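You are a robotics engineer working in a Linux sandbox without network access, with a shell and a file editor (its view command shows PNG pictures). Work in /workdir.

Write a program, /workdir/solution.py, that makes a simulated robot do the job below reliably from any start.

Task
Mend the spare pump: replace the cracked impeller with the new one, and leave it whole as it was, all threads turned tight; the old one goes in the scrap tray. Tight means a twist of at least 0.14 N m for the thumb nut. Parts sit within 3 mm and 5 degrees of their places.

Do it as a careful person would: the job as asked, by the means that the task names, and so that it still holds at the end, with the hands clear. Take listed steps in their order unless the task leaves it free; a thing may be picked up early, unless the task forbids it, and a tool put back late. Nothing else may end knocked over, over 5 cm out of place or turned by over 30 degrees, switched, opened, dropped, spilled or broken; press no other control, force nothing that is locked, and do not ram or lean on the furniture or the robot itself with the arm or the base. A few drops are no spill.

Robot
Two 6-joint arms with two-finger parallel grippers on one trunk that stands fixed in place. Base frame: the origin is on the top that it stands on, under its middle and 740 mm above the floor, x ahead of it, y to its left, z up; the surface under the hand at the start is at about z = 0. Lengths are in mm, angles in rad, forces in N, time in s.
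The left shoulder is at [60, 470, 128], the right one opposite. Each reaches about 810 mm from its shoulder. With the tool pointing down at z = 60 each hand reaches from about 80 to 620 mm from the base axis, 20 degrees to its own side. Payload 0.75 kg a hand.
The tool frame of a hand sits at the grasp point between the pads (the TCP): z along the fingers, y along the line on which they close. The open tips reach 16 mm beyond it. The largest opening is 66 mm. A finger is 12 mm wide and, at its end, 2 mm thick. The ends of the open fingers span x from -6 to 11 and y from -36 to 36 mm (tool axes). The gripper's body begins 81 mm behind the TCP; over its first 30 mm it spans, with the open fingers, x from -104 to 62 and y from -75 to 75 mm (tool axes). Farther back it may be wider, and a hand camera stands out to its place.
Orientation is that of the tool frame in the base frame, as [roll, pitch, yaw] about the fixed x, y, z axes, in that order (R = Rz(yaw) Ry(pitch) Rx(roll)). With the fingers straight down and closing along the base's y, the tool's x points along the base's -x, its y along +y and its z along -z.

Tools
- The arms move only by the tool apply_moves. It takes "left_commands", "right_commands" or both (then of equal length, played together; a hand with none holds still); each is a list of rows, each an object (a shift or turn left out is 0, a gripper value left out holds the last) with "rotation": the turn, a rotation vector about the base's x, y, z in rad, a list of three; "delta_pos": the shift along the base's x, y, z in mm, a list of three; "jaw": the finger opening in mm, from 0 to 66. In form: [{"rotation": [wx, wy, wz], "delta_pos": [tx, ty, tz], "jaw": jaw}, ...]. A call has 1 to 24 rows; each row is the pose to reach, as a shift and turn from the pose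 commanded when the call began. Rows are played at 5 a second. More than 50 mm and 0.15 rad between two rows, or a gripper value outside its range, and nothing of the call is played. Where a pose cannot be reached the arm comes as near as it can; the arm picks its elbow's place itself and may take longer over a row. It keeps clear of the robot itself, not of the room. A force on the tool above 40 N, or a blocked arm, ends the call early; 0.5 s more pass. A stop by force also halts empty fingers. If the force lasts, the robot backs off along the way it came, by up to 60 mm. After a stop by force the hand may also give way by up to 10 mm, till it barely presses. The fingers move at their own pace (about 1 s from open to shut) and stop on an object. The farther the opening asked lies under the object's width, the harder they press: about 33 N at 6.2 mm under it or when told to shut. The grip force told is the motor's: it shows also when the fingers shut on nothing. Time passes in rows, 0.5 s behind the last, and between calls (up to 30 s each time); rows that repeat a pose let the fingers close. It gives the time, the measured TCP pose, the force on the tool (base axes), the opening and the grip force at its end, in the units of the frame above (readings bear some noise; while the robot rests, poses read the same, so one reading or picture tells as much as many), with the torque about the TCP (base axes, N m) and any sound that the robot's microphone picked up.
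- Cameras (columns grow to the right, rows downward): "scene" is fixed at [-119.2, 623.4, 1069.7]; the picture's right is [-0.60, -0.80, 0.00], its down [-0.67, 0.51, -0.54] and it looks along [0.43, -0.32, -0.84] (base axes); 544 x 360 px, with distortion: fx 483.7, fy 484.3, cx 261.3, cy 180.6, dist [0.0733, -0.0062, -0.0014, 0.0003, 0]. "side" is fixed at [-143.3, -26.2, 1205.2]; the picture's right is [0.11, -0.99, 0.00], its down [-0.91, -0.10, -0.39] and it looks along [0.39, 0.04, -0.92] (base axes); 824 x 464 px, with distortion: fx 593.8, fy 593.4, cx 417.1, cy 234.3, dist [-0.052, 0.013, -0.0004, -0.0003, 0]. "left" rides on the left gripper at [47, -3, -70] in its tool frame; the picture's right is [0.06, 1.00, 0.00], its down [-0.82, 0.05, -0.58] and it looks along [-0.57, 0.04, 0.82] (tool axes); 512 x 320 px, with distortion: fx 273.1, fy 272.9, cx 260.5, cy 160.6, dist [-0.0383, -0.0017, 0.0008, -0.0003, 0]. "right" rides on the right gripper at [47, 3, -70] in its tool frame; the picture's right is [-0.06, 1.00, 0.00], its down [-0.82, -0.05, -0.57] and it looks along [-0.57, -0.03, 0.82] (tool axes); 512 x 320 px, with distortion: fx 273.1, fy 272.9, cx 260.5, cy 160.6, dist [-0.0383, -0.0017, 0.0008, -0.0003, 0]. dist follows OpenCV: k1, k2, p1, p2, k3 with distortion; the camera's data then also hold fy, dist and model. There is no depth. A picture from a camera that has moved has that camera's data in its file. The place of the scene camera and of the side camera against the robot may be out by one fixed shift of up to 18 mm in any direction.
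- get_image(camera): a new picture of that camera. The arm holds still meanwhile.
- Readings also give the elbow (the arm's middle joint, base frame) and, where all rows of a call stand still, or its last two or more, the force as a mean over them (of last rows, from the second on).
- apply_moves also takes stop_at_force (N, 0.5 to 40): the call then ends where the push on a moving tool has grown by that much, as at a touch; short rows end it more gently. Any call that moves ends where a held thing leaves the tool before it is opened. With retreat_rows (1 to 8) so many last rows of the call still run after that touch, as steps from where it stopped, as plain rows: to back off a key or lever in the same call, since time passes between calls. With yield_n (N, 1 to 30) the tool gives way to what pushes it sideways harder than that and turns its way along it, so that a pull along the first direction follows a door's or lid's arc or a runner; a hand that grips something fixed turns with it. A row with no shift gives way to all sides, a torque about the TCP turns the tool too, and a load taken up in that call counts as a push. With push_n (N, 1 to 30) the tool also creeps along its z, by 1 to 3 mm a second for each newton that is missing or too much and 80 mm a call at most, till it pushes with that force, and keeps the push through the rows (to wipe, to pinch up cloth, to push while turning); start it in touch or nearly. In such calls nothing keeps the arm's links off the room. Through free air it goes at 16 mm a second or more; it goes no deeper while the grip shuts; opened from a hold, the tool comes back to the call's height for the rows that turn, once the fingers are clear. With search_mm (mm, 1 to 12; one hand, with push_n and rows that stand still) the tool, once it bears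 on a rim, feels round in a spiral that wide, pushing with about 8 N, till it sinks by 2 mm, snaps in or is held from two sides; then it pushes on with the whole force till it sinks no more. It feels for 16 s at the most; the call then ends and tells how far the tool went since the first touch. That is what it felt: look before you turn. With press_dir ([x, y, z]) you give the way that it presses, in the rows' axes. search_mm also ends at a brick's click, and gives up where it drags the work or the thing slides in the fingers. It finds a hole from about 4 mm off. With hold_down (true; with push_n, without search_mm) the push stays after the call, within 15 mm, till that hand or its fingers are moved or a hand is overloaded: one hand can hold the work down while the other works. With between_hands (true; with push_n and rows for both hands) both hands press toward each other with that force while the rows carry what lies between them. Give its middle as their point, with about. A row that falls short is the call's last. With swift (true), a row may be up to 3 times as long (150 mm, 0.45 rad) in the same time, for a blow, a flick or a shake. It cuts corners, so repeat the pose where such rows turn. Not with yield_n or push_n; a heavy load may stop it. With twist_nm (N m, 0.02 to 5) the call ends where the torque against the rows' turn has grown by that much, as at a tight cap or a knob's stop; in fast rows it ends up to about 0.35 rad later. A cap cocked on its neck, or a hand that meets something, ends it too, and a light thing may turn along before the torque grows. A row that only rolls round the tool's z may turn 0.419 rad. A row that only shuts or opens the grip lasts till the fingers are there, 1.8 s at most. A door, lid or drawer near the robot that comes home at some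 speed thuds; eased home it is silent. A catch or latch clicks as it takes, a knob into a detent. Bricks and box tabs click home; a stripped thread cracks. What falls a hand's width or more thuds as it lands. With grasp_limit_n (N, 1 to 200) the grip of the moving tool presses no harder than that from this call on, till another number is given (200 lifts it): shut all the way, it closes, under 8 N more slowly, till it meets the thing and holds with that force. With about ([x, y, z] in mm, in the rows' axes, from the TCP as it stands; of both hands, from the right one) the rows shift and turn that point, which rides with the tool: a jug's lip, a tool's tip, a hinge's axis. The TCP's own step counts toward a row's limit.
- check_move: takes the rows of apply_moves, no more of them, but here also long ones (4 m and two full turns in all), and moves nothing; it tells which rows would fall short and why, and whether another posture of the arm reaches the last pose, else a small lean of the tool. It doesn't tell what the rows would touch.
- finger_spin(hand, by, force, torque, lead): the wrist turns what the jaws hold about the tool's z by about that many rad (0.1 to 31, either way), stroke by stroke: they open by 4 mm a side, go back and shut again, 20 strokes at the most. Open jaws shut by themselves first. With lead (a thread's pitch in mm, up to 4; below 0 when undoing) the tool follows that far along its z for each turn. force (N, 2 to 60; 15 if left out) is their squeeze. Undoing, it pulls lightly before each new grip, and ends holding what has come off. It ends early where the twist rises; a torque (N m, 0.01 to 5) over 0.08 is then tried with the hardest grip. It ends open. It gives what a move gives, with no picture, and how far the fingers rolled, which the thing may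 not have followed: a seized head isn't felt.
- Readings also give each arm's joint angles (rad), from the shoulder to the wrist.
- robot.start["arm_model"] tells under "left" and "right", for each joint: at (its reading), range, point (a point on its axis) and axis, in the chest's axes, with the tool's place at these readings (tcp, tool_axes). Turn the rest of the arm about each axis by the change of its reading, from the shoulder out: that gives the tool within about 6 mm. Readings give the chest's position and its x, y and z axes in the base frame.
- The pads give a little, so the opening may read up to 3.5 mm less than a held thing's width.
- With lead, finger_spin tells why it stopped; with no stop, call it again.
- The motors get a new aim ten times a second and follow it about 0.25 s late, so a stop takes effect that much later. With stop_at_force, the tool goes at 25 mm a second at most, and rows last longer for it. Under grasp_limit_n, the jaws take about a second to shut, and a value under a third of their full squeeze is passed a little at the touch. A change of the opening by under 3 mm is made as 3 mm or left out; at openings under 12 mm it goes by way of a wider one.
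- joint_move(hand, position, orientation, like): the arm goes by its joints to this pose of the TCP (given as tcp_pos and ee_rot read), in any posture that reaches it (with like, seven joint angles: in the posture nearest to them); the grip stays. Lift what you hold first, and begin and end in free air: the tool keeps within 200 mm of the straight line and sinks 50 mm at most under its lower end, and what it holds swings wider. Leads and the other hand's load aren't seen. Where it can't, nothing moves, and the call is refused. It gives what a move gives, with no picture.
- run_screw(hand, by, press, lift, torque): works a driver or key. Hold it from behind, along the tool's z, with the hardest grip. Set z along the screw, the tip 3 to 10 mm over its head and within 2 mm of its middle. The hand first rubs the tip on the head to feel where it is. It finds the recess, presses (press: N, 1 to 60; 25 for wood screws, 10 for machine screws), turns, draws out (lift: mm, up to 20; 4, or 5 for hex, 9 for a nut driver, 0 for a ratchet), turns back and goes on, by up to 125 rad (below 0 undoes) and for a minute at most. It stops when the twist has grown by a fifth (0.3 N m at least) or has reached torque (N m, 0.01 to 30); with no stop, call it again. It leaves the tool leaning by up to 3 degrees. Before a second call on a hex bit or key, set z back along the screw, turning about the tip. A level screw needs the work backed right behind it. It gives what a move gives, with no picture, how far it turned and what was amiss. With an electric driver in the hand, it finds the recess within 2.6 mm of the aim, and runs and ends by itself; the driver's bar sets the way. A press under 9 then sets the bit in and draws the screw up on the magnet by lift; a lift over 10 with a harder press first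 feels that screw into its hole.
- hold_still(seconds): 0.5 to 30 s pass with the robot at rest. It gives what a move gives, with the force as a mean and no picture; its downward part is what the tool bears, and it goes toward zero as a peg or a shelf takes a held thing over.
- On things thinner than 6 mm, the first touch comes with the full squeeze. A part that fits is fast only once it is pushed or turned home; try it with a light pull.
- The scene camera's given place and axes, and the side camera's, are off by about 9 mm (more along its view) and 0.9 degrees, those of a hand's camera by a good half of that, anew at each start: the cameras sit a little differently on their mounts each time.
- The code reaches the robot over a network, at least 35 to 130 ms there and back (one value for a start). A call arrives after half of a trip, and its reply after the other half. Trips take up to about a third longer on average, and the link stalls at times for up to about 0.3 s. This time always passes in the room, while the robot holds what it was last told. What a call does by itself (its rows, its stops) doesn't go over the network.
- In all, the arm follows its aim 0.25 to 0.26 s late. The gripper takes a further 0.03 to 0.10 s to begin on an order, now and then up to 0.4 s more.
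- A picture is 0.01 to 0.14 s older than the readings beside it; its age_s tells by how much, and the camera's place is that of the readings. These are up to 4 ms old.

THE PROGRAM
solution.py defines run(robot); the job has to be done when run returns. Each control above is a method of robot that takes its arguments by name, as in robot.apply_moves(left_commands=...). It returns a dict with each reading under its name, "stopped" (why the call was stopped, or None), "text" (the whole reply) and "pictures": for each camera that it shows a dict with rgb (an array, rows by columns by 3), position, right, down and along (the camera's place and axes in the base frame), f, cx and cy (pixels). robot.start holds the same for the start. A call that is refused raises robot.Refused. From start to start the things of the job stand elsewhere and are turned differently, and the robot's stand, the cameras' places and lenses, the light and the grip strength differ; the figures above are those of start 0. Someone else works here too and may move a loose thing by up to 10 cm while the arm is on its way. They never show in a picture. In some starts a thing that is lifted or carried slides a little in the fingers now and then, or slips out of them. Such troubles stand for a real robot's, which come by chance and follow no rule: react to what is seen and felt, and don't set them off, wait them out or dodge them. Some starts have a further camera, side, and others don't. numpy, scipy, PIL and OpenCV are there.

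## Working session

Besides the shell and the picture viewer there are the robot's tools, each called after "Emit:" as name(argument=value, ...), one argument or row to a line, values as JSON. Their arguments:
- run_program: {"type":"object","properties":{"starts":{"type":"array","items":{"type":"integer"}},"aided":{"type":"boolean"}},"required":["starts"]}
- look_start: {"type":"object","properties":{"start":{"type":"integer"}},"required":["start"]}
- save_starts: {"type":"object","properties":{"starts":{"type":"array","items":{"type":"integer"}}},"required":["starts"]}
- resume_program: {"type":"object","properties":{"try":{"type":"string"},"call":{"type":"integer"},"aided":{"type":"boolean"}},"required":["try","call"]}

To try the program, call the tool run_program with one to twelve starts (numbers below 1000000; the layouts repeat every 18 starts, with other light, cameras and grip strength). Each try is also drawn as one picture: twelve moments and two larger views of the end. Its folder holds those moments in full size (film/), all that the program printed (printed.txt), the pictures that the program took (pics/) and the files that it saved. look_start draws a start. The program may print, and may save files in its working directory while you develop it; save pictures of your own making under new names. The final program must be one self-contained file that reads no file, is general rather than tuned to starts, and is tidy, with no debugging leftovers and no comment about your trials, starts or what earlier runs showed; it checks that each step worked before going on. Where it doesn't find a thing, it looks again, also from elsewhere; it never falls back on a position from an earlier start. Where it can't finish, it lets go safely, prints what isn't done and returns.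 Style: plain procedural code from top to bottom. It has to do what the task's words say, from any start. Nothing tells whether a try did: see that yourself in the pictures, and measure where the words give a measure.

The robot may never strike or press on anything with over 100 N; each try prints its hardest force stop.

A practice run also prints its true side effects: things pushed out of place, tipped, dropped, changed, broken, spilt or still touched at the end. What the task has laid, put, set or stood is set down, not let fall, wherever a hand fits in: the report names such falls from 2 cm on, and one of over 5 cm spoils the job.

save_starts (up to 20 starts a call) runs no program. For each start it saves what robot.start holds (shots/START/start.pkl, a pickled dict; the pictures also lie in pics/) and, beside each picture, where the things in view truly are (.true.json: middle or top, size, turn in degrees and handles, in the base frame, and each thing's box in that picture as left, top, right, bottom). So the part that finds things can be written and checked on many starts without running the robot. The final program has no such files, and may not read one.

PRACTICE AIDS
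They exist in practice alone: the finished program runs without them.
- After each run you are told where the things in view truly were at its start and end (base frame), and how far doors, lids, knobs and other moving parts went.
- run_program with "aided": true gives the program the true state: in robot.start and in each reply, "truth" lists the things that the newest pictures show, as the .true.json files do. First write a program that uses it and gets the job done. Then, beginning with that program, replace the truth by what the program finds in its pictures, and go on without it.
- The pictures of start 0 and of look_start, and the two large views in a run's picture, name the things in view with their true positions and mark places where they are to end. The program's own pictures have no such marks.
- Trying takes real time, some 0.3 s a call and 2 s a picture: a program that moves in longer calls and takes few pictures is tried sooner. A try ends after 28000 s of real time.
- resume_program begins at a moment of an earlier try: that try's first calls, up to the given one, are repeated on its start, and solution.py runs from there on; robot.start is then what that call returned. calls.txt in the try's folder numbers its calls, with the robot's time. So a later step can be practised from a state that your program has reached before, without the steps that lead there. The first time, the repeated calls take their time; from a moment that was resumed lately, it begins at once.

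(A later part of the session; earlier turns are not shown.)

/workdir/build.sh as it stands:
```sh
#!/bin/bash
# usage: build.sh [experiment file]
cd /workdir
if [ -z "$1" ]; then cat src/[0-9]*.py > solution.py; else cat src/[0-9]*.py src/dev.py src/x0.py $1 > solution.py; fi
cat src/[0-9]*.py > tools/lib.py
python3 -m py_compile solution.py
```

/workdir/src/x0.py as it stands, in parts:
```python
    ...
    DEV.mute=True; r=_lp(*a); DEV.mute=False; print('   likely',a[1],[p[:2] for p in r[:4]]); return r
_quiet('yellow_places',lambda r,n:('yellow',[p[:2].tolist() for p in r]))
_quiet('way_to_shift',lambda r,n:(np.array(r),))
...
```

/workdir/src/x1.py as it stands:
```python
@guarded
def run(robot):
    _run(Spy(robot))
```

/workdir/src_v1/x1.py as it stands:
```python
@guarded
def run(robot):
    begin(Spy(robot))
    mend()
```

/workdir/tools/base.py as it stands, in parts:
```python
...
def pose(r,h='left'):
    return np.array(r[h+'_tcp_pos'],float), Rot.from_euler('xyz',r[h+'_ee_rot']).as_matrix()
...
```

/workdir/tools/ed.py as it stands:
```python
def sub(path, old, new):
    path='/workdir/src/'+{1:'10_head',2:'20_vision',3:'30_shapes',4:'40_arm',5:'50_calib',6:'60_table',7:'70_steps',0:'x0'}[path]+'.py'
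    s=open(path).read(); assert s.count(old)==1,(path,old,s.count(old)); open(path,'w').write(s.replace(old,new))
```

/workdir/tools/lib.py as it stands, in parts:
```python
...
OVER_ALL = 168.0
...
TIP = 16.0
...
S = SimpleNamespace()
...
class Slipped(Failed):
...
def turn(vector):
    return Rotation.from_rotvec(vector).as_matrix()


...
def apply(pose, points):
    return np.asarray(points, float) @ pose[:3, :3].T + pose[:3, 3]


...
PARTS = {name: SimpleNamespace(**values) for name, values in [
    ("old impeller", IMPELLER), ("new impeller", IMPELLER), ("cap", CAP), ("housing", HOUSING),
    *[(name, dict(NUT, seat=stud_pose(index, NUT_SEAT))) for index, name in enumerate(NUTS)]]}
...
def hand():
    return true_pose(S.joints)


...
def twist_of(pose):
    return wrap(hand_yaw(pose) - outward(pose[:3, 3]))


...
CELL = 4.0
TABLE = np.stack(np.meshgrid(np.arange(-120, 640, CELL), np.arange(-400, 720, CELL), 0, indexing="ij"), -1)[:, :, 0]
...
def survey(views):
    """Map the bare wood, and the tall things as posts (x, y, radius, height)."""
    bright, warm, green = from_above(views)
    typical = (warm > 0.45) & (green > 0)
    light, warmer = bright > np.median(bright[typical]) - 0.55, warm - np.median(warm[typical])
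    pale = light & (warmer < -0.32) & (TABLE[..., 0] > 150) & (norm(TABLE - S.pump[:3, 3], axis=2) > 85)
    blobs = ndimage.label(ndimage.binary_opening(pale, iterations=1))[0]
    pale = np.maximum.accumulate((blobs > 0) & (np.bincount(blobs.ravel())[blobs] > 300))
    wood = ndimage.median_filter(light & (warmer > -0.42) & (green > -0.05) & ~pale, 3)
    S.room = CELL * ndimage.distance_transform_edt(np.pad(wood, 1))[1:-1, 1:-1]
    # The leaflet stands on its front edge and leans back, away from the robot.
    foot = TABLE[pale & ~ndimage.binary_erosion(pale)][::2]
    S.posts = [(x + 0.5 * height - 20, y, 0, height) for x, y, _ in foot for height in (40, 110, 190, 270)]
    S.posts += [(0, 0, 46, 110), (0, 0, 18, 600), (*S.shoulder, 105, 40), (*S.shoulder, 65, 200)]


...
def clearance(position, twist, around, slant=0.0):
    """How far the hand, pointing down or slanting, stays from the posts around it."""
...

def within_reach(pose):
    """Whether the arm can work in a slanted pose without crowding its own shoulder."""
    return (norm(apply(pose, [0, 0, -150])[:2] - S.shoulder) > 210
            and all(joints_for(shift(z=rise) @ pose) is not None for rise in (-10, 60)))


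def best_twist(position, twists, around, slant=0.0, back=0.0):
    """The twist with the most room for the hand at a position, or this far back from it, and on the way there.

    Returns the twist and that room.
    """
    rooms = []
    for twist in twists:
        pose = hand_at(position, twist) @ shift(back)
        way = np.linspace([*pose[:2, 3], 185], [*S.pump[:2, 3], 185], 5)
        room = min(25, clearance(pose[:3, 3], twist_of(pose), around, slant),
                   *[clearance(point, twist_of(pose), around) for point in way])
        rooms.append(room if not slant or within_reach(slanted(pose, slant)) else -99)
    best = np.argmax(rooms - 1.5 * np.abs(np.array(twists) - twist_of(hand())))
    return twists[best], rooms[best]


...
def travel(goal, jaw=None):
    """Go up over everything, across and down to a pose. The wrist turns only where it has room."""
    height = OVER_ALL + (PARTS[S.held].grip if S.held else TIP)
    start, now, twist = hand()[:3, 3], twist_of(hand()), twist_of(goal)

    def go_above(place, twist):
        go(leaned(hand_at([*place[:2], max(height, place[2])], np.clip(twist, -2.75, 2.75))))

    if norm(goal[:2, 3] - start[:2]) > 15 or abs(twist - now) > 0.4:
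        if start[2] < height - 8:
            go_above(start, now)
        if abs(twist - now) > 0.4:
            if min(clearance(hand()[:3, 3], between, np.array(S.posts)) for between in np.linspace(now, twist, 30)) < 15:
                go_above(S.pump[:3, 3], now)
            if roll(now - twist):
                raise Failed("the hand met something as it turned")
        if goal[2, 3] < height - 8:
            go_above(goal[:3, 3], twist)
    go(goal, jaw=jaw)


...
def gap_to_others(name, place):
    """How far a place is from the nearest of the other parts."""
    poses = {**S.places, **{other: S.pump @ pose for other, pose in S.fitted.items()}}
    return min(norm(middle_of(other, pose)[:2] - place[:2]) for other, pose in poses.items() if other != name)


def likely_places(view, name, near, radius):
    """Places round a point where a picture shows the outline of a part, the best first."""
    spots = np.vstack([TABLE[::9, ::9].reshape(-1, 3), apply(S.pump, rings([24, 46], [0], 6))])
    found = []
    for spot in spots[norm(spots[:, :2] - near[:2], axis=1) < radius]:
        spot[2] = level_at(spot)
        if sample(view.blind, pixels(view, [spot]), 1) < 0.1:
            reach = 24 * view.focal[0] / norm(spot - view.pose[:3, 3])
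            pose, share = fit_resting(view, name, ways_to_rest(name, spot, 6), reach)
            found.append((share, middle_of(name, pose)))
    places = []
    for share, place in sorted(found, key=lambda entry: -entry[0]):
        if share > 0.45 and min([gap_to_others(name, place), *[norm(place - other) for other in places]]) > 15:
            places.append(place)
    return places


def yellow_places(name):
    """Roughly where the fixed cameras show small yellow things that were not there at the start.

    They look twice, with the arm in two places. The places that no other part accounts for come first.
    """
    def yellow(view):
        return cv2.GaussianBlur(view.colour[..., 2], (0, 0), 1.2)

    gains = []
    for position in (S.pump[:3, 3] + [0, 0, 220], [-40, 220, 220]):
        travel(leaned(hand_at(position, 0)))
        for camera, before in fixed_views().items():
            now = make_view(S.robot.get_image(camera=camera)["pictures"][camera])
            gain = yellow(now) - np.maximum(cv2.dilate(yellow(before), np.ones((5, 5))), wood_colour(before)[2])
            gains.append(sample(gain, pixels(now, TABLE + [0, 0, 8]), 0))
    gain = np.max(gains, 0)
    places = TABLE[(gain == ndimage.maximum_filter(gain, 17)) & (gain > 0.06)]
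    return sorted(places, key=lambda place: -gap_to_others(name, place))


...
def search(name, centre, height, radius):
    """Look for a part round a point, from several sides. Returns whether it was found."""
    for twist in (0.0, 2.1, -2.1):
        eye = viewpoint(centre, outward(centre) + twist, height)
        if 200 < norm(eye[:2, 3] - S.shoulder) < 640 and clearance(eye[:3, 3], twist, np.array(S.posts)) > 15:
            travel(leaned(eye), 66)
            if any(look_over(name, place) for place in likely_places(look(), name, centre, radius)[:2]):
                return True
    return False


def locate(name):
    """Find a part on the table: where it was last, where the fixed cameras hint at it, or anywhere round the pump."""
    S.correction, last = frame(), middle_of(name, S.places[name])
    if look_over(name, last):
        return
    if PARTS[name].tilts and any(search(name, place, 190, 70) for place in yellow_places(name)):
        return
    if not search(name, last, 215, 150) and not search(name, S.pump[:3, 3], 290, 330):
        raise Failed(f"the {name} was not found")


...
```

View /workdir/view/out.png

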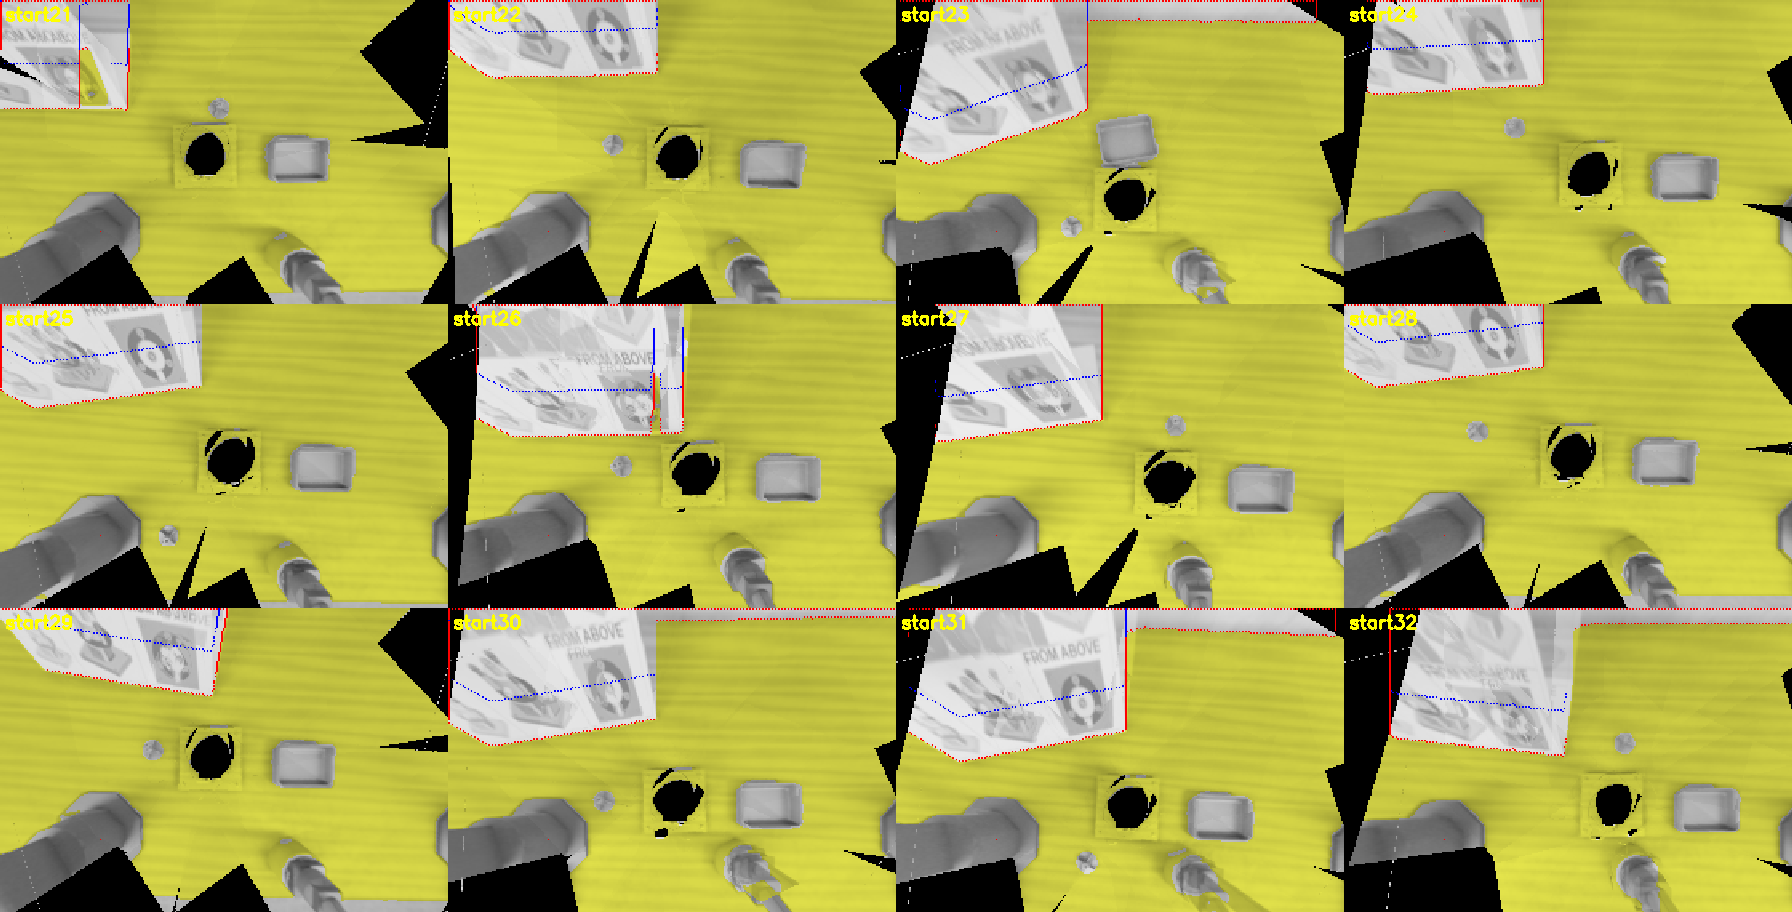

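```bash
cd /workdir/tools && python3 - <<'EOF'
from ed import sub
sub(6,'''    pale = np.maximum.accumulate((blobs > 0) & (np.bincount(blobs.ravel())[blobs] > 300))
''','''    nearest_seen = ndimage.distance_transform_edt(np.isnan(bright), return_distances=False, return_indices=True)
    pale = np.maximum.accumulate(((blobs > 0) & (np.bincount(blobs.ravel())[blobs] > 300))[tuple(nearest_seen)])
''')
sub(6,'''    S.room = CELL * ndimage.distance_transform_edt(np.pad(wood, 1))[1:-1, 1:-1]
''','''    S.open, S.room = ~pale, CELL * ndimage.distance_transform_edt(np.pad(wood, 1))[1:-1, 1:-1]
''')
sub(6,'''    """Map the bare wood, and the tall things as posts (x, y, radius, height)."""''',
'''    """Map the table before the leaflet and the wall, its bare wood, and the tall things as posts (x, y, radius, height)."""''')
sub(6,'''def within_reach(pose):''','''def way_clearance(start, end, twist, around):
    """The least clearance of the hand on a level way, from over the start to the end."""
    way = np.linspace([*start[:2], end[2]], end, int(norm(end[:2] - start[:2]) / 40) + 2)
    return min(clearance(point, twist, around) for point in way)


def within_reach(pose):''')
sub(6,'''        way = np.linspace([*pose[:2, 3], 185], [*S.pump[:2, 3], 185], 5)
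        room = min(25, clearance(pose[:3, 3], twist_of(pose), around, slant),
                   *[clearance(point, twist_of(pose), around) for point in way])
''','''        room = min(25, clearance(pose[:3, 3], twist_of(pose), around, slant),
                   way_clearance(S.pump[:3, 3], np.r_[pose[:2, 3], 185], twist_of(pose), around))
''')
sub(7,'''    """Go up over everything, across and down to a pose. The wrist turns only where it has room."""
    height = OVER_ALL + (PARTS[S.held].grip if S.held else TIP)
    start, now, twist = hand()[:3, 3], twist_of(hand()), twist_of(goal)
''','''    """Go up, across and down to a pose; by way of the pump where tall things hinder the way or the wrist's turn."""
    height = OVER_ALL + (PARTS[S.held].grip if S.held else TIP)
    start, now, twist, tall = hand()[:3, 3], twist_of(hand()), twist_of(goal), np.array(S.posts)
''')
sub(7,'''            if min(clearance(hand()[:3, 3], between, np.array(S.posts)) for between in np.linspace(now, twist, 30)) < 15:''',
'''            if min(clearance(hand()[:3, 3], between, tall) for between in np.linspace(now, twist, 30)) < 15:''')
sub(7,'''        if goal[2, 3] < height - 8:
''','''        if way_clearance(hand()[:3, 3], np.r_[goal[:2, 3], max(height, goal[2, 3])], twist, tall) < 0:
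            go_above(S.pump[:3, 3], twist)
        if goal[2, 3] < height - 8:
''')
sub(7,'''np.vstack([TABLE[::9, ::9].reshape(-1, 3), apply(''','''np.vstack([TABLE[::9, ::9][S.open[::9, ::9]], apply(''')
sub(7,'''def yellow_places(name):''','''def yellow_places(name, near):''')
sub(7,'''The places that no other part accounts for come first.''','''Near places that no other part accounts for come first.''')
sub(7,'''& (gain > 0.06)]
    return sorted(places, key=lambda place: -gap_to_others(name, place))''','''& (gain > 0.06) & S.open]
    return sorted(places, key=lambda place: norm(place - near) - 8 * min(gap_to_others(name, place), 45))''')
sub(7,'''        if 200 < norm(eye[:2, 3] - S.shoulder) < 640 and clearance(eye[:3, 3], twist, np.array(S.posts)) > 15:
''','''        room = way_clearance(S.pump[:3, 3], eye[:3, 3], twist_of(eye), np.array(S.posts))
        if 200 < norm(eye[:2, 3] - S.shoulder) < 640 and room > 15:
''')
sub(7,'''for place in yellow_places(name)):''','''for place in yellow_places(name, last)):''')
sub(0,'''lambda r,n:('yellow',''','''lambda r,n,l:('yellow',''')
EOF
cd .. && ./build.sh src/x1.py && OMP_NUM_THREADS=1 python3 tools/sv.py 059
```

```text
(no output)
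```

View /workdir/view/out.png

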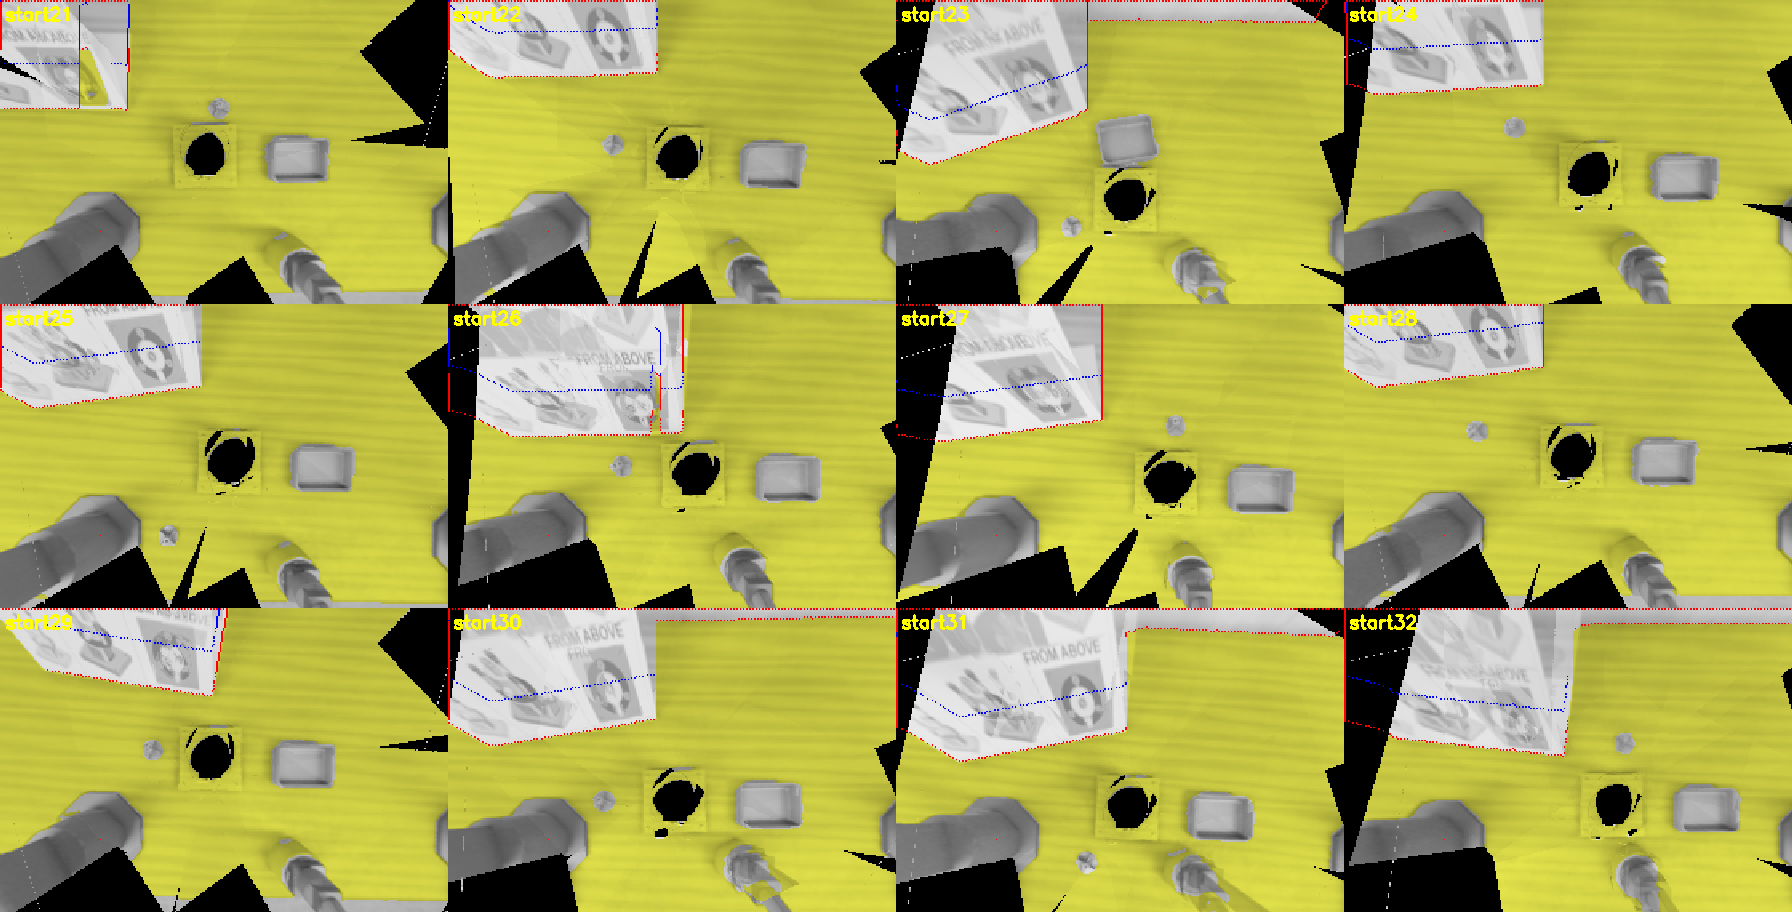

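```bash
cd /workdir/tools && python3 - <<'EOF'
from ed import sub
sub(6,'''TABLE[pale & ~ndimage.binary_erosion(pale)][::2]''','''TABLE[pale & ~ndimage.binary_erosion(pale, border_value=1)]''')
EOF
cd .. && ./build.sh src/x1.py && OMP_NUM_THREADS=1 python3 tools/sv.py 059; ls runs | tail -3; for s in 21 22 23 24 25 26 28 29 30 31 32; do tail -3 runs/059_start$s/calls.txt | head -1; done
```

```text
059_start30
059_start31
059_start32
869 1336.2 s apply_moves
928 1368.8 s apply_moves
835 1228.0 s apply_moves
937 1422.0 s apply_moves
833 1260.7 s apply_moves
847 1330.9 s apply_moves
865 1334.7 s apply_moves
814 1199.8 s apply_moves
863 1365.8 s apply_moves
832 1282.8 s apply_moves
879 1356.7 s apply_moves
```

Emit:
run_program(
  starts=[27,19,33,34,35,36,37,38,39,40,41,42],
)

```text
start 27: the program ran to its end; ended at 1418 s after 959 calls; force stops 1, the hardest at 42 N; side effects: none; picture: runs/060_start27/film.png
truly, at the start (base frame, mm): new impeller middle [345.0, 28.0, 11.0], turned 47.0 degrees; pump housing middle [195.0, 50.0, 117.0], turned -90.0 degrees; thumb nut middle [248.0, 50.0, 132.0], turned -90.0 degrees; thumb nut middle [180.0, 94.0, 132.0], turned -90.0 degrees; thumb nut middle [180.0, 6.0, 132.0], turned -90.0 degrees; scrap top [185.0, -170.0, 4.0], turned -90.0 degrees; scrap tray middle [185.0, -170.0, 14.0], turned -90.0 degrees; leaflet middle [419.0, 428.0, 133.0], turned -82.0 degrees
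truly, at the end (base frame, mm): new impeller middle [200.0, 50.0, 96.0], turned -180.0 degrees; pump housing middle [196.0, 51.0, 117.0], turned -90.0 degrees; shaft cap middle [200.0, 50.0, 114.0], turned -89.0 degrees; thumb nut middle [248.0, 50.0, 132.0], turned -141.0 degrees; thumb nut middle [180.0, 94.0, 132.0], turned 94.0 degrees; thumb nut middle [180.0, 6.0, 132.0], turned -28.0 degrees; cracked impeller middle [178.0, -151.0, 15.0], turned -92.0 degrees; scrap top [185.0, -170.0, 4.0], turned -90.0 degrees; leaflet middle [419.0, 428.0, 133.0], turned -82.0 degrees; scrap tray middle [185.0, -170.0, 14.0], turned -90.0 degrees

start 19: the program ran to its end; ended at 1247 s after 834 calls; force stops 0; side effects: none; picture: runs/060_start19/film.png
truly, at the start (base frame, mm): new impeller middle [278.0, 148.0, 11.0], turned 79.0 degrees; pump housing middle [145.0, 150.0, 117.0], turned -90.0 degrees; thumb nut middle [198.0, 150.0, 132.0], turned -90.0 degrees; thumb nut middle [130.0, 194.0, 132.0], turned -90.0 degrees; thumb nut middle [130.0, 106.0, 132.0], turned -90.0 degrees; scrap top [135.0, -70.0, 4.0], turned -90.0 degrees; leaflet middle [316.0, 569.0, 133.0], turned -93.0 degrees
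truly, at the end (base frame, mm): new impeller middle [150.0, 150.0, 96.0], turned 90.0 degrees; pump housing middle [146.0, 150.0, 117.0], turned -90.0 degrees; shaft cap middle [150.0, 150.0, 114.0], turned -174.0 degrees; thumb nut middle [198.0, 150.0, 132.0], turned -140.0 degrees; thumb nut middle [130.0, 194.0, 132.0], turned 24.0 degrees; thumb nut middle [130.0, 106.0, 132.0], turned 68.0 degrees; cracked impeller middle [133.0, -49.0, 15.0], turned 164.0 degrees; scrap top [135.0, -70.0, 4.0], turned -90.0 degrees; leaflet middle [316.0, 569.0, 133.0], turned -93.0 degrees

start 33: the program ran to its end; ended at 1401 s after 866 calls; force stops 0; side effects: none; picture: runs/060_start33/film.png
truly, at the start (base frame, mm): new impeller middle [181.0, 302.0, 11.0], turned -145.0 degrees; pump housing middle [145.0, 150.0, 117.0], turned -90.0 degrees; thumb nut middle [198.0, 150.0, 132.0], turned -90.0 degrees; thumb nut middle [130.0, 194.0, 132.0], turned -90.0 degrees; thumb nut middle [130.0, 106.0, 132.0], turned -90.0 degrees; scrap top [135.0, -70.0, 4.0], turned -90.0 degrees; leaflet middle [417.0, 418.0, 133.0], turned -93.0 degrees
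truly, at the end (base frame, mm): new impeller middle [150.0, 150.0, 96.0], turned -89.0 degrees; pump housing middle [146.0, 150.0, 117.0], turned -90.0 degrees; shaft cap middle [150.0, 150.0, 114.0], turned -94.0 degrees; thumb nut middle [198.0, 150.0, 132.0], turned -159.0 degrees; thumb nut middle [130.0, 194.0, 132.0], turned 22.0 degrees; thumb nut middle [130.0, 106.0, 132.0], turned 116.0 degrees; cracked impeller middle [131.0, -51.0, 15.0], turned 163.0 degrees; scrap top [135.0, -70.0, 4.0], turned -90.0 degrees; leaflet middle [417.0, 418.0, 133.0], turned -93.0 degrees

start 34: the program ran to its end; ended at 1357 s after 864 calls; force stops 0; side effects: none; picture: runs/060_start34/film.png
truly, at the start (base frame, mm): new impeller middle [122.0, 274.0, 11.0], turned -85.0 degrees; pump housing middle [145.0, 0.0, 117.0], turned -90.0 degrees; shaft cap middle [150.0, 0.0, 114.0], turned -90.0 degrees; thumb nut middle [198.0, 0.0, 132.0], turned -90.0 degrees; thumb nut middle [130.0, 44.0, 132.0], turned -90.0 degrees; thumb nut middle [130.0, -44.0, 132.0], turned -90.0 degrees; scrap top [135.0, -220.0, 4.0], turned -90.0 degrees; leaflet middle [433.0, 344.0, 133.0], turned -98.0 degrees; scrap tray middle [135.0, -220.0, 14.0], turned -90.0 degrees
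truly, at the end (base frame, mm): new impeller middle [150.0, 0.0, 96.0], turned -90.0 degrees; pump housing middle [146.0, -1.0, 117.0], turned -90.0 degrees; shaft cap middle [150.0, 0.0, 114.0], turned -96.0 degrees; thumb nut middle [198.0, 0.0, 132.0], turned -157.0 degrees; thumb nut middle [130.0, 44.0, 132.0], turned -65.0 degrees; thumb nut middle [130.0, -44.0, 132.0], turned -116.0 degrees; cracked impeller middle [130.0, -217.0, 15.0], turned 162.0 degrees; scrap top [135.0, -220.0, 4.0], turned -90.0 degrees; leaflet middle [433.0, 344.0, 133.0], turned -98.0 degrees; scrap tray middle [135.0, -220.0, 14.0], turned -90.0 degrees

start 35: the program ran to its end; ended at 1313 s after 830 calls; force stops 0; side effects: none; picture: runs/060_start35/film.png
truly, at the start (base frame, mm): new impeller middle [153.0, 279.0, 11.0], turned -108.0 degrees; pump housing middle [145.0, 150.0, 117.0], turned -90.0 degrees; thumb nut middle [198.0, 150.0, 132.0], turned -90.0 degrees; thumb nut middle [130.0, 194.0, 132.0], turned -90.0 degrees; thumb nut middle [130.0, 106.0, 132.0], turned -90.0 degrees; scrap top [135.0, -70.0, 4.0], turned -90.0 degrees; leaflet middle [385.0, 322.0, 133.0], turned -95.0 degrees
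truly, at the end (base frame, mm): new impeller middle [150.0, 150.0, 96.0], turned 179.0 degrees; pump housing middle [146.0, 149.0, 117.0], turned -90.0 degrees; thumb nut middle [198.0, 150.0, 132.0], turned 39.0 degrees; thumb nut middle [130.0, 194.0, 132.0], turned 50.0 degrees; thumb nut middle [130.0, 106.0, 132.0], turned 179.0 degrees; cracked impeller middle [131.0, -53.0, 15.0], turned 163.0 degrees; scrap top [135.0, -70.0, 4.0], turned -90.0 degrees; leaflet middle [385.0, 322.0, 133.0], turned -95.0 degrees

start 36: the program ran to its end; ended at 1294 s after 845 calls; force stops 0; side effects: none; picture: runs/060_start36/film.png
truly, at the start (base frame, mm): new impeller middle [397.0, 198.0, 11.0], turned -115.0 degrees; pump housing middle [245.0, 200.0, 117.0], turned -90.0 degrees; thumb nut middle [298.0, 200.0, 132.0], turned -90.0 degrees; thumb nut middle [230.0, 244.0, 132.0], turned -90.0 degrees; thumb nut middle [230.0, 156.0, 132.0], turned -90.0 degrees; scrap top [259.0, 66.0, 4.0], turned 178.0 degrees; leaflet middle [554.0, 503.0, 133.0], turned -94.0 degrees; scrap tray middle [259.0, 66.0, 14.0], turned 178.0 degrees
truly, at the end (base frame, mm): new impeller middle [250.0, 200.0, 96.0], turned -90.0 degrees; pump housing middle [245.0, 201.0, 117.0], turned -90.0 degrees; shaft cap middle [250.0, 200.0, 114.0], turned -71.0 degrees; thumb nut middle [298.0, 200.0, 132.0], turned -146.0 degrees; thumb nut middle [230.0, 244.0, 132.0], turned -69.0 degrees; thumb nut middle [230.0, 156.0, 132.0], turned 146.0 degrees; cracked impeller middle [251.0, 76.0, 15.0], turned -25.0 degrees; scrap top [259.0, 66.0, 4.0], turned 178.0 degrees; leaflet middle [554.0, 503.0, 133.0], turned -94.0 degrees; scrap tray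 middle [259.0, 66.0, 14.0], turned 178.0 degrees

start 37: the program ran to its end; ended at 1614 s after 1059 calls; force stops 0; side effects: none; picture: runs/060_start37/film.png
truly, at the start (base frame, mm): new impeller middle [278.0, 148.0, 11.0], turned 79.0 degrees; pump housing middle [145.0, 150.0, 117.0], turned -90.0 degrees; thumb nut middle [198.0, 150.0, 132.0], turned -90.0 degrees; thumb nut middle [130.0, 194.0, 132.0], turned -90.0 degrees; thumb nut middle [130.0, 106.0, 132.0], turned -90.0 degrees; scrap top [135.0, -70.0, 4.0], turned -90.0 degrees; leaflet middle [316.0, 569.0, 133.0], turned -93.0 degrees
truly, at the end (base frame, mm): new impeller middle [150.0, 150.0, 96.0], turned 90.0 degrees; pump housing middle [145.0, 150.0, 117.0], turned -90.0 degrees; thumb nut middle [198.0, 150.0, 132.0], turned -141.0 degrees; thumb nut middle [130.0, 194.0, 132.0], turned -65.0 degrees; thumb nut middle [130.0, 106.0, 132.0], turned 76.0 degrees; cracked impeller middle [131.0, -47.0, 15.0], turned 163.0 degrees; scrap top [135.0, -70.0, 4.0], turned -90.0 degrees; leaflet middle [317.0, 571.0, 133.0], turned -93.0 degrees

start 38: the program ran to its end; ended at 1400 s after 938 calls; force stops 1, the hardest at 43 N; side effects: wp worn was dropped, not set down; picture: runs/060_start38/film.png
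truly, at the start (base frame, mm): new impeller middle [66.0, 134.0, 11.0], turned 161.0 degrees; pump housing middle [195.0, 100.0, 117.0], turned -90.0 degrees; thumb nut middle [248.0, 100.0, 132.0], turned -90.0 degrees; thumb nut middle [180.0, 144.0, 132.0], turned -90.0 degrees; thumb nut middle [180.0, 56.0, 132.0], turned -90.0 degrees; scrap top [185.0, -120.0, 4.0], turned -90.0 degrees; leaflet middle [491.0, 420.0, 133.0], turned -94.0 degrees
truly, at the end (base frame, mm): new impeller middle [200.0, 100.0, 96.0], turned 0.0 degrees; pump housing middle [195.0, 101.0, 117.0], turned -90.0 degrees; shaft cap middle [200.0, 100.0, 114.0], turned -87.0 degrees; thumb nut middle [248.0, 100.0, 132.0], turned -162.0 degrees; thumb nut middle [180.0, 144.0, 132.0], turned -42.0 degrees; thumb nut middle [180.0, 56.0, 132.0], turned 125.0 degrees; cracked impeller middle [106.0, -263.0, 14.0], turned 161.0 degrees; scrap top [185.0, -120.0, 4.0], turned -90.0 degrees; leaflet middle [491.0, 420.0, 133.0], turned -94.0 degrees

start 39: the program ran to its end; ended at 1420 s after 893 calls; force stops 1, the hardest at 43 N; side effects: none; picture: runs/060_start39/film.png
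truly, at the start (base frame, mm): new impeller middle [369.0, 162.0, 11.0], turned -120.0 degrees; pump housing middle [245.0, 200.0, 117.0], turned -90.0 degrees; thumb nut middle [298.0, 200.0, 132.0], turned -90.0 degrees; thumb nut middle [230.0, 244.0, 132.0], turned -90.0 degrees; thumb nut middle [230.0, 156.0, 132.0], turned -90.0 degrees; scrap top [235.0, -20.0, 4.0], turned -90.0 degrees; leaflet middle [471.0, 595.0, 133.0], turned -92.0 degrees
truly, at the end (base frame, mm): new impeller middle [250.0, 200.0, 96.0], turned -90.0 degrees; pump housing middle [246.0, 199.0, 117.0], turned -90.0 degrees; shaft cap middle [250.0, 200.0, 113.0], turned -19.0 degrees; thumb nut middle [298.0, 200.0, 132.0], turned -150.0 degrees; thumb nut middle [230.0, 244.0, 132.0], turned 21.0 degrees; thumb nut middle [230.0, 156.0, 132.0], turned 123.0 degrees; cracked impeller middle [230.0, -2.0, 15.0], turned -58.0 degrees; scrap top [235.0, -20.0, 4.0], turned -90.0 degrees; leaflet middle [471.0, 595.0, 133.0], turned -92.0 degrees

start 40: the program ran to its end; ended at 1323 s after 861 calls; force stops 0; side effects: none; picture: runs/060_start40/film.png
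truly, at the start (base frame, mm): new impeller middle [284.0, 312.0, 11.0], turned 168.0 degrees; pump housing middle [245.0, 150.0, 117.0], turned -90.0 degrees; thumb nut middle [298.0, 150.0, 132.0], turned -90.0 degrees; thumb nut middle [230.0, 194.0, 132.0], turned -90.0 degrees; thumb nut middle [230.0, 106.0, 132.0], turned -90.0 degrees; scrap top [235.0, -70.0, 4.0], turned -90.0 degrees; leaflet middle [548.0, 417.0, 133.0], turned -88.0 degrees
truly, at the end (base frame, mm): new impeller middle [250.0, 150.0, 96.0], turned 180.0 degrees; pump housing middle [245.0, 150.0, 117.0], turned -89.0 degrees; shaft cap middle [250.0, 150.0, 115.0], turned -85.0 degrees; thumb nut middle [298.0, 150.0, 132.0], turned 103.0 degrees; thumb nut middle [230.0, 194.0, 132.0], turned -146.0 degrees; thumb nut middle [230.0, 106.0, 132.0], turned 125.0 degrees; cracked impeller middle [229.0, -52.0, 15.0], turned -84.0 degrees; scrap top [235.0, -70.0, 4.0], turned -90.0 degrees; leaflet middle [548.0, 417.0, 133.0], turned -88.0 degrees

start 41: the program ran to its end; ended at 1352 s after 863 calls; force stops 0; side effects: none; picture: runs/060_start41/film.png
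truly, at the start (base frame, mm): new impeller middle [82.0, 283.0, 11.0], turned -67.0 degrees; pump housing middle [145.0, 150.0, 117.0], turned -90.0 degrees; thumb nut middle [198.0, 150.0, 132.0], turned -90.0 degrees; thumb nut middle [130.0, 194.0, 132.0], turned -90.0 degrees; thumb nut middle [130.0, 106.0, 132.0], turned -90.0 degrees; scrap top [289.0, 147.0, 4.0], turned -80.0 degrees; leaflet middle [392.0, 472.0, 133.0], turned -71.0 degrees; scrap tray middle [289.0, 147.0, 14.0], turned -80.0 degrees
truly, at the end (base frame, mm): new impeller middle [150.0, 150.0, 96.0], turned -90.0 degrees; pump housing middle [146.0, 150.0, 117.0], turned -89.0 degrees; shaft cap middle [150.0, 150.0, 113.0], turned -89.0 degrees; thumb nut middle [198.0, 150.0, 132.0], turned -172.0 degrees; thumb nut middle [130.0, 194.0, 132.0], turned -162.0 degrees; thumb nut middle [130.0, 106.0, 132.0], turned 118.0 degrees; cracked impeller middle [278.0, 160.0, 15.0], turned -68.0 degrees; scrap top [289.0, 147.0, 4.0], turned -80.0 degrees; leaflet middle [392.0, 472.0, 133.0], turned -71.0 degrees; scrap tray middle [289.0, 147.0, 14.0], turned -80.0 degrees

start 42: the program ran to its end; ended at 1409 s after 897 calls; force stops 0; side effects: none; picture: runs/060_start42/film.png
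truly, at the start (base frame, mm): new impeller middle [318.0, 285.0, 11.0], turned -131.0 degrees; pump housing middle [195.0, 100.0, 117.0], turned -90.0 degrees; thumb nut middle [248.0, 100.0, 132.0], turned -90.0 degrees; thumb nut middle [180.0, 144.0, 132.0], turned -90.0 degrees; thumb nut middle [180.0, 56.0, 132.0], turned -90.0 degrees; scrap top [185.0, -120.0, 4.0], turned -90.0 degrees; leaflet middle [508.0, 426.0, 133.0], turned -87.0 degrees
truly, at the end (base frame, mm): new impeller middle [200.0, 100.0, 96.0], turned 179.0 degrees; pump housing middle [195.0, 101.0, 117.0], turned -90.0 degrees; thumb nut middle [248.0, 100.0, 132.0], turned -151.0 degrees; thumb nut middle [180.0, 144.0, 132.0], turned -166.0 degrees; thumb nut middle [180.0, 56.0, 132.0], turned 104.0 degrees; cracked impeller middle [179.0, -100.0, 15.0], turned -90.0 degrees; scrap top [185.0, -120.0, 4.0], turned -90.0 degrees; leaflet middle [508.0, 426.0, 133.0], turned -87.0 degrees
```

```bash
cd /workdir && python3 tools/sum.py 060 | sed 's/search#[0-9]*\[[^]]*\] /s /g; s/T[0-9]*\[[0-9,]*,\([0-9]*\)\]/T\1/g' | cut -c1-420; grep -n "SLIP\|FAILED\|yellow\|Stopped\|Done" runs/060_start*/trace.txt | cut -c1-220
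```

```text
060_start19 r0.3 r-0.1 r0.1 T28 r0.4 s T24 r0.0 s T23 r0.4 DONE
060_start27 MISS#357 WIDE s r3.2 let_go431 FORCE #459 push_on at 42 N r0.4 r-0.0 r0.0 T22 r0.5 s T27 r0.5 T28 r0.5 DONE
060_start33 r0.6 s r0.1 r0.2 T20 r0.3 s T27 r0.1 T27 r0.5 DONE
060_start34 r0.8 r-0.1 r0.1 s T24 r0.2 T2 T25 r-0.0 s T9 T29 r0.1 DONE
060_start35 s r0.9 r-0.3 r0.1 s T26 r0.2 T27 r0.1 s T26 r0.8 DONE
060_start36 r0.3 r-0.3 r0.0 T26 r-0.1 s T24 r0.3 s T29 r0.2 DONE
060_start37 let_go209 SLIP third nut at [252.98 259.53 51.13] rel [105.62 115.43] after let_go209 WIDE WIDE WIDE WIDE WIDE WIDE s r0.9 r0.0 #466 apply_moves | heard: thud / stopped in row 1 (left hand let_go466 SLIP housing at [379.22 222.57 172.38] rel [232.6 81.13] after let_go466 r0.2 s T25 r0.6 #688 apply_moves | heard: thud / stopped in row 13 (left han let_go688 SLIP second nut at [165.72 288.1 173.05] rel [ 17
060_start38 let_go306 SLIP old impeller at [ 171.11 -117.98 165.43] rel [ -20.66 -211.03] after let_go306 #307 apply_moves | heard: thud / stopped in row 1 (left hand WIDE WIDE WIDE WIDE WIDE WIDE #354 FAILED the old impeller was not found <- see_through let_go find_again locate let_go354 s r2.2 let_go412 FORCE #436 push_on at 43 N r0.6 r-0.0 r0.1 T29 r0.6 WIDE s T23 r0.7 T28 r1.4 DONE
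060_start39 s r2.5 let_go373 FORCE #392 push_on at 43 N r0.3 s r0.2 WIDE WIDE WIDE WIDE r0.1 T28 r0.1 s T23 r0.2 s T28 r0.4 DONE
060_start40 r0.5 s r1.1 r0.2 s T24 r0.5 T23 r0.4 T26 r0.5 DONE
060_start41 WIDE r0.3 r-0.3 r0.1 T27 r0.4 T26 r0.0 T25 r0.4 DONE
060_start42 s r0.1 r-0.2 r0.1 T23 r0.1 T28 r0.1 s T25 r0.1 DONE
runs/060_start19/trace.txt:444:Done: the new impeller is in, the pump is closed and tight, and the old impeller is in the tray.
runs/060_start27/trace.txt:467:Done: the new impeller is in, the pump is closed and tight, and the old impeller is in the tray.
runs/060_start33/trace.txt:444:Done: the new impeller is in, the pump is closed and tight, and the old impeller is in the tray.
runs/060_start34/trace.txt:458:Done: the new impeller is in, the pump is closed and tight, and the old impeller is in the tray.
runs/060_start35/trace.txt:450:Done: the new impeller is in, the pump is closed and tight, and the old impeller is in the tray.
runs/060_start36/trace.txt:442:Done: the new impeller is in, the pump is closed and tight, and the old impeller is in the tray.
runs/060_start37/trace.txt:122:SLIP third nut at [252.98 259.53  51.13] rel [105.62 115.43]
runs/060_start37/trace.txt:125:   #222 yellow_places yellow [[324.0, 348.0], [180.0, 296.0], [24.0, 176.0]]
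runs/060_start37/trace.txt:227:SLIP housing at [379.22 222.57 172.38] rel [232.6   81.13]
runs/060_start37/trace.txt:333:SLIP second nut at [165.72 288.1  173.05] rel [ 17.77 142.15]
runs/060_start37/trace.txt:509:Done: the new impeller is in, the pump is closed and tight, and the old impeller is in the tray.
runs/060_start38/trace.txt:157:SLIP old impeller at [ 171.11 -117.98  165.43] rel [ -20.66 -211.03]
runs/060_start38/trace.txt:175:   #354 FAILED the old impeller was not found <- see_through let_go find_again locate
runs/060_start38/trace.txt:319:   #690 yellow_places yellow [[324.0, 184.0], [112.0, 232.0]]
runs/060_start38/trace.txt:470:Done: the new impeller is in, the pump is closed and tight, and the old impeller is in the tray.
runs/060_start39/trace.txt:474:Done: the new impeller is in, the pump is closed and tight, and the old impeller is in the tray.
runs/060_start40/trace.txt:444:Done: the new impeller is in, the pump is closed and tight, and the old impeller is in the tray.
runs/060_start41/trace.txt:444:Done: the new impeller is in, the pump is closed and tight, and the old impeller is in the tray.
runs/060_start42/trace.txt:448:Done: the new impeller is in, the pump is closed and tight, and the old impeller is in the tray.
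```

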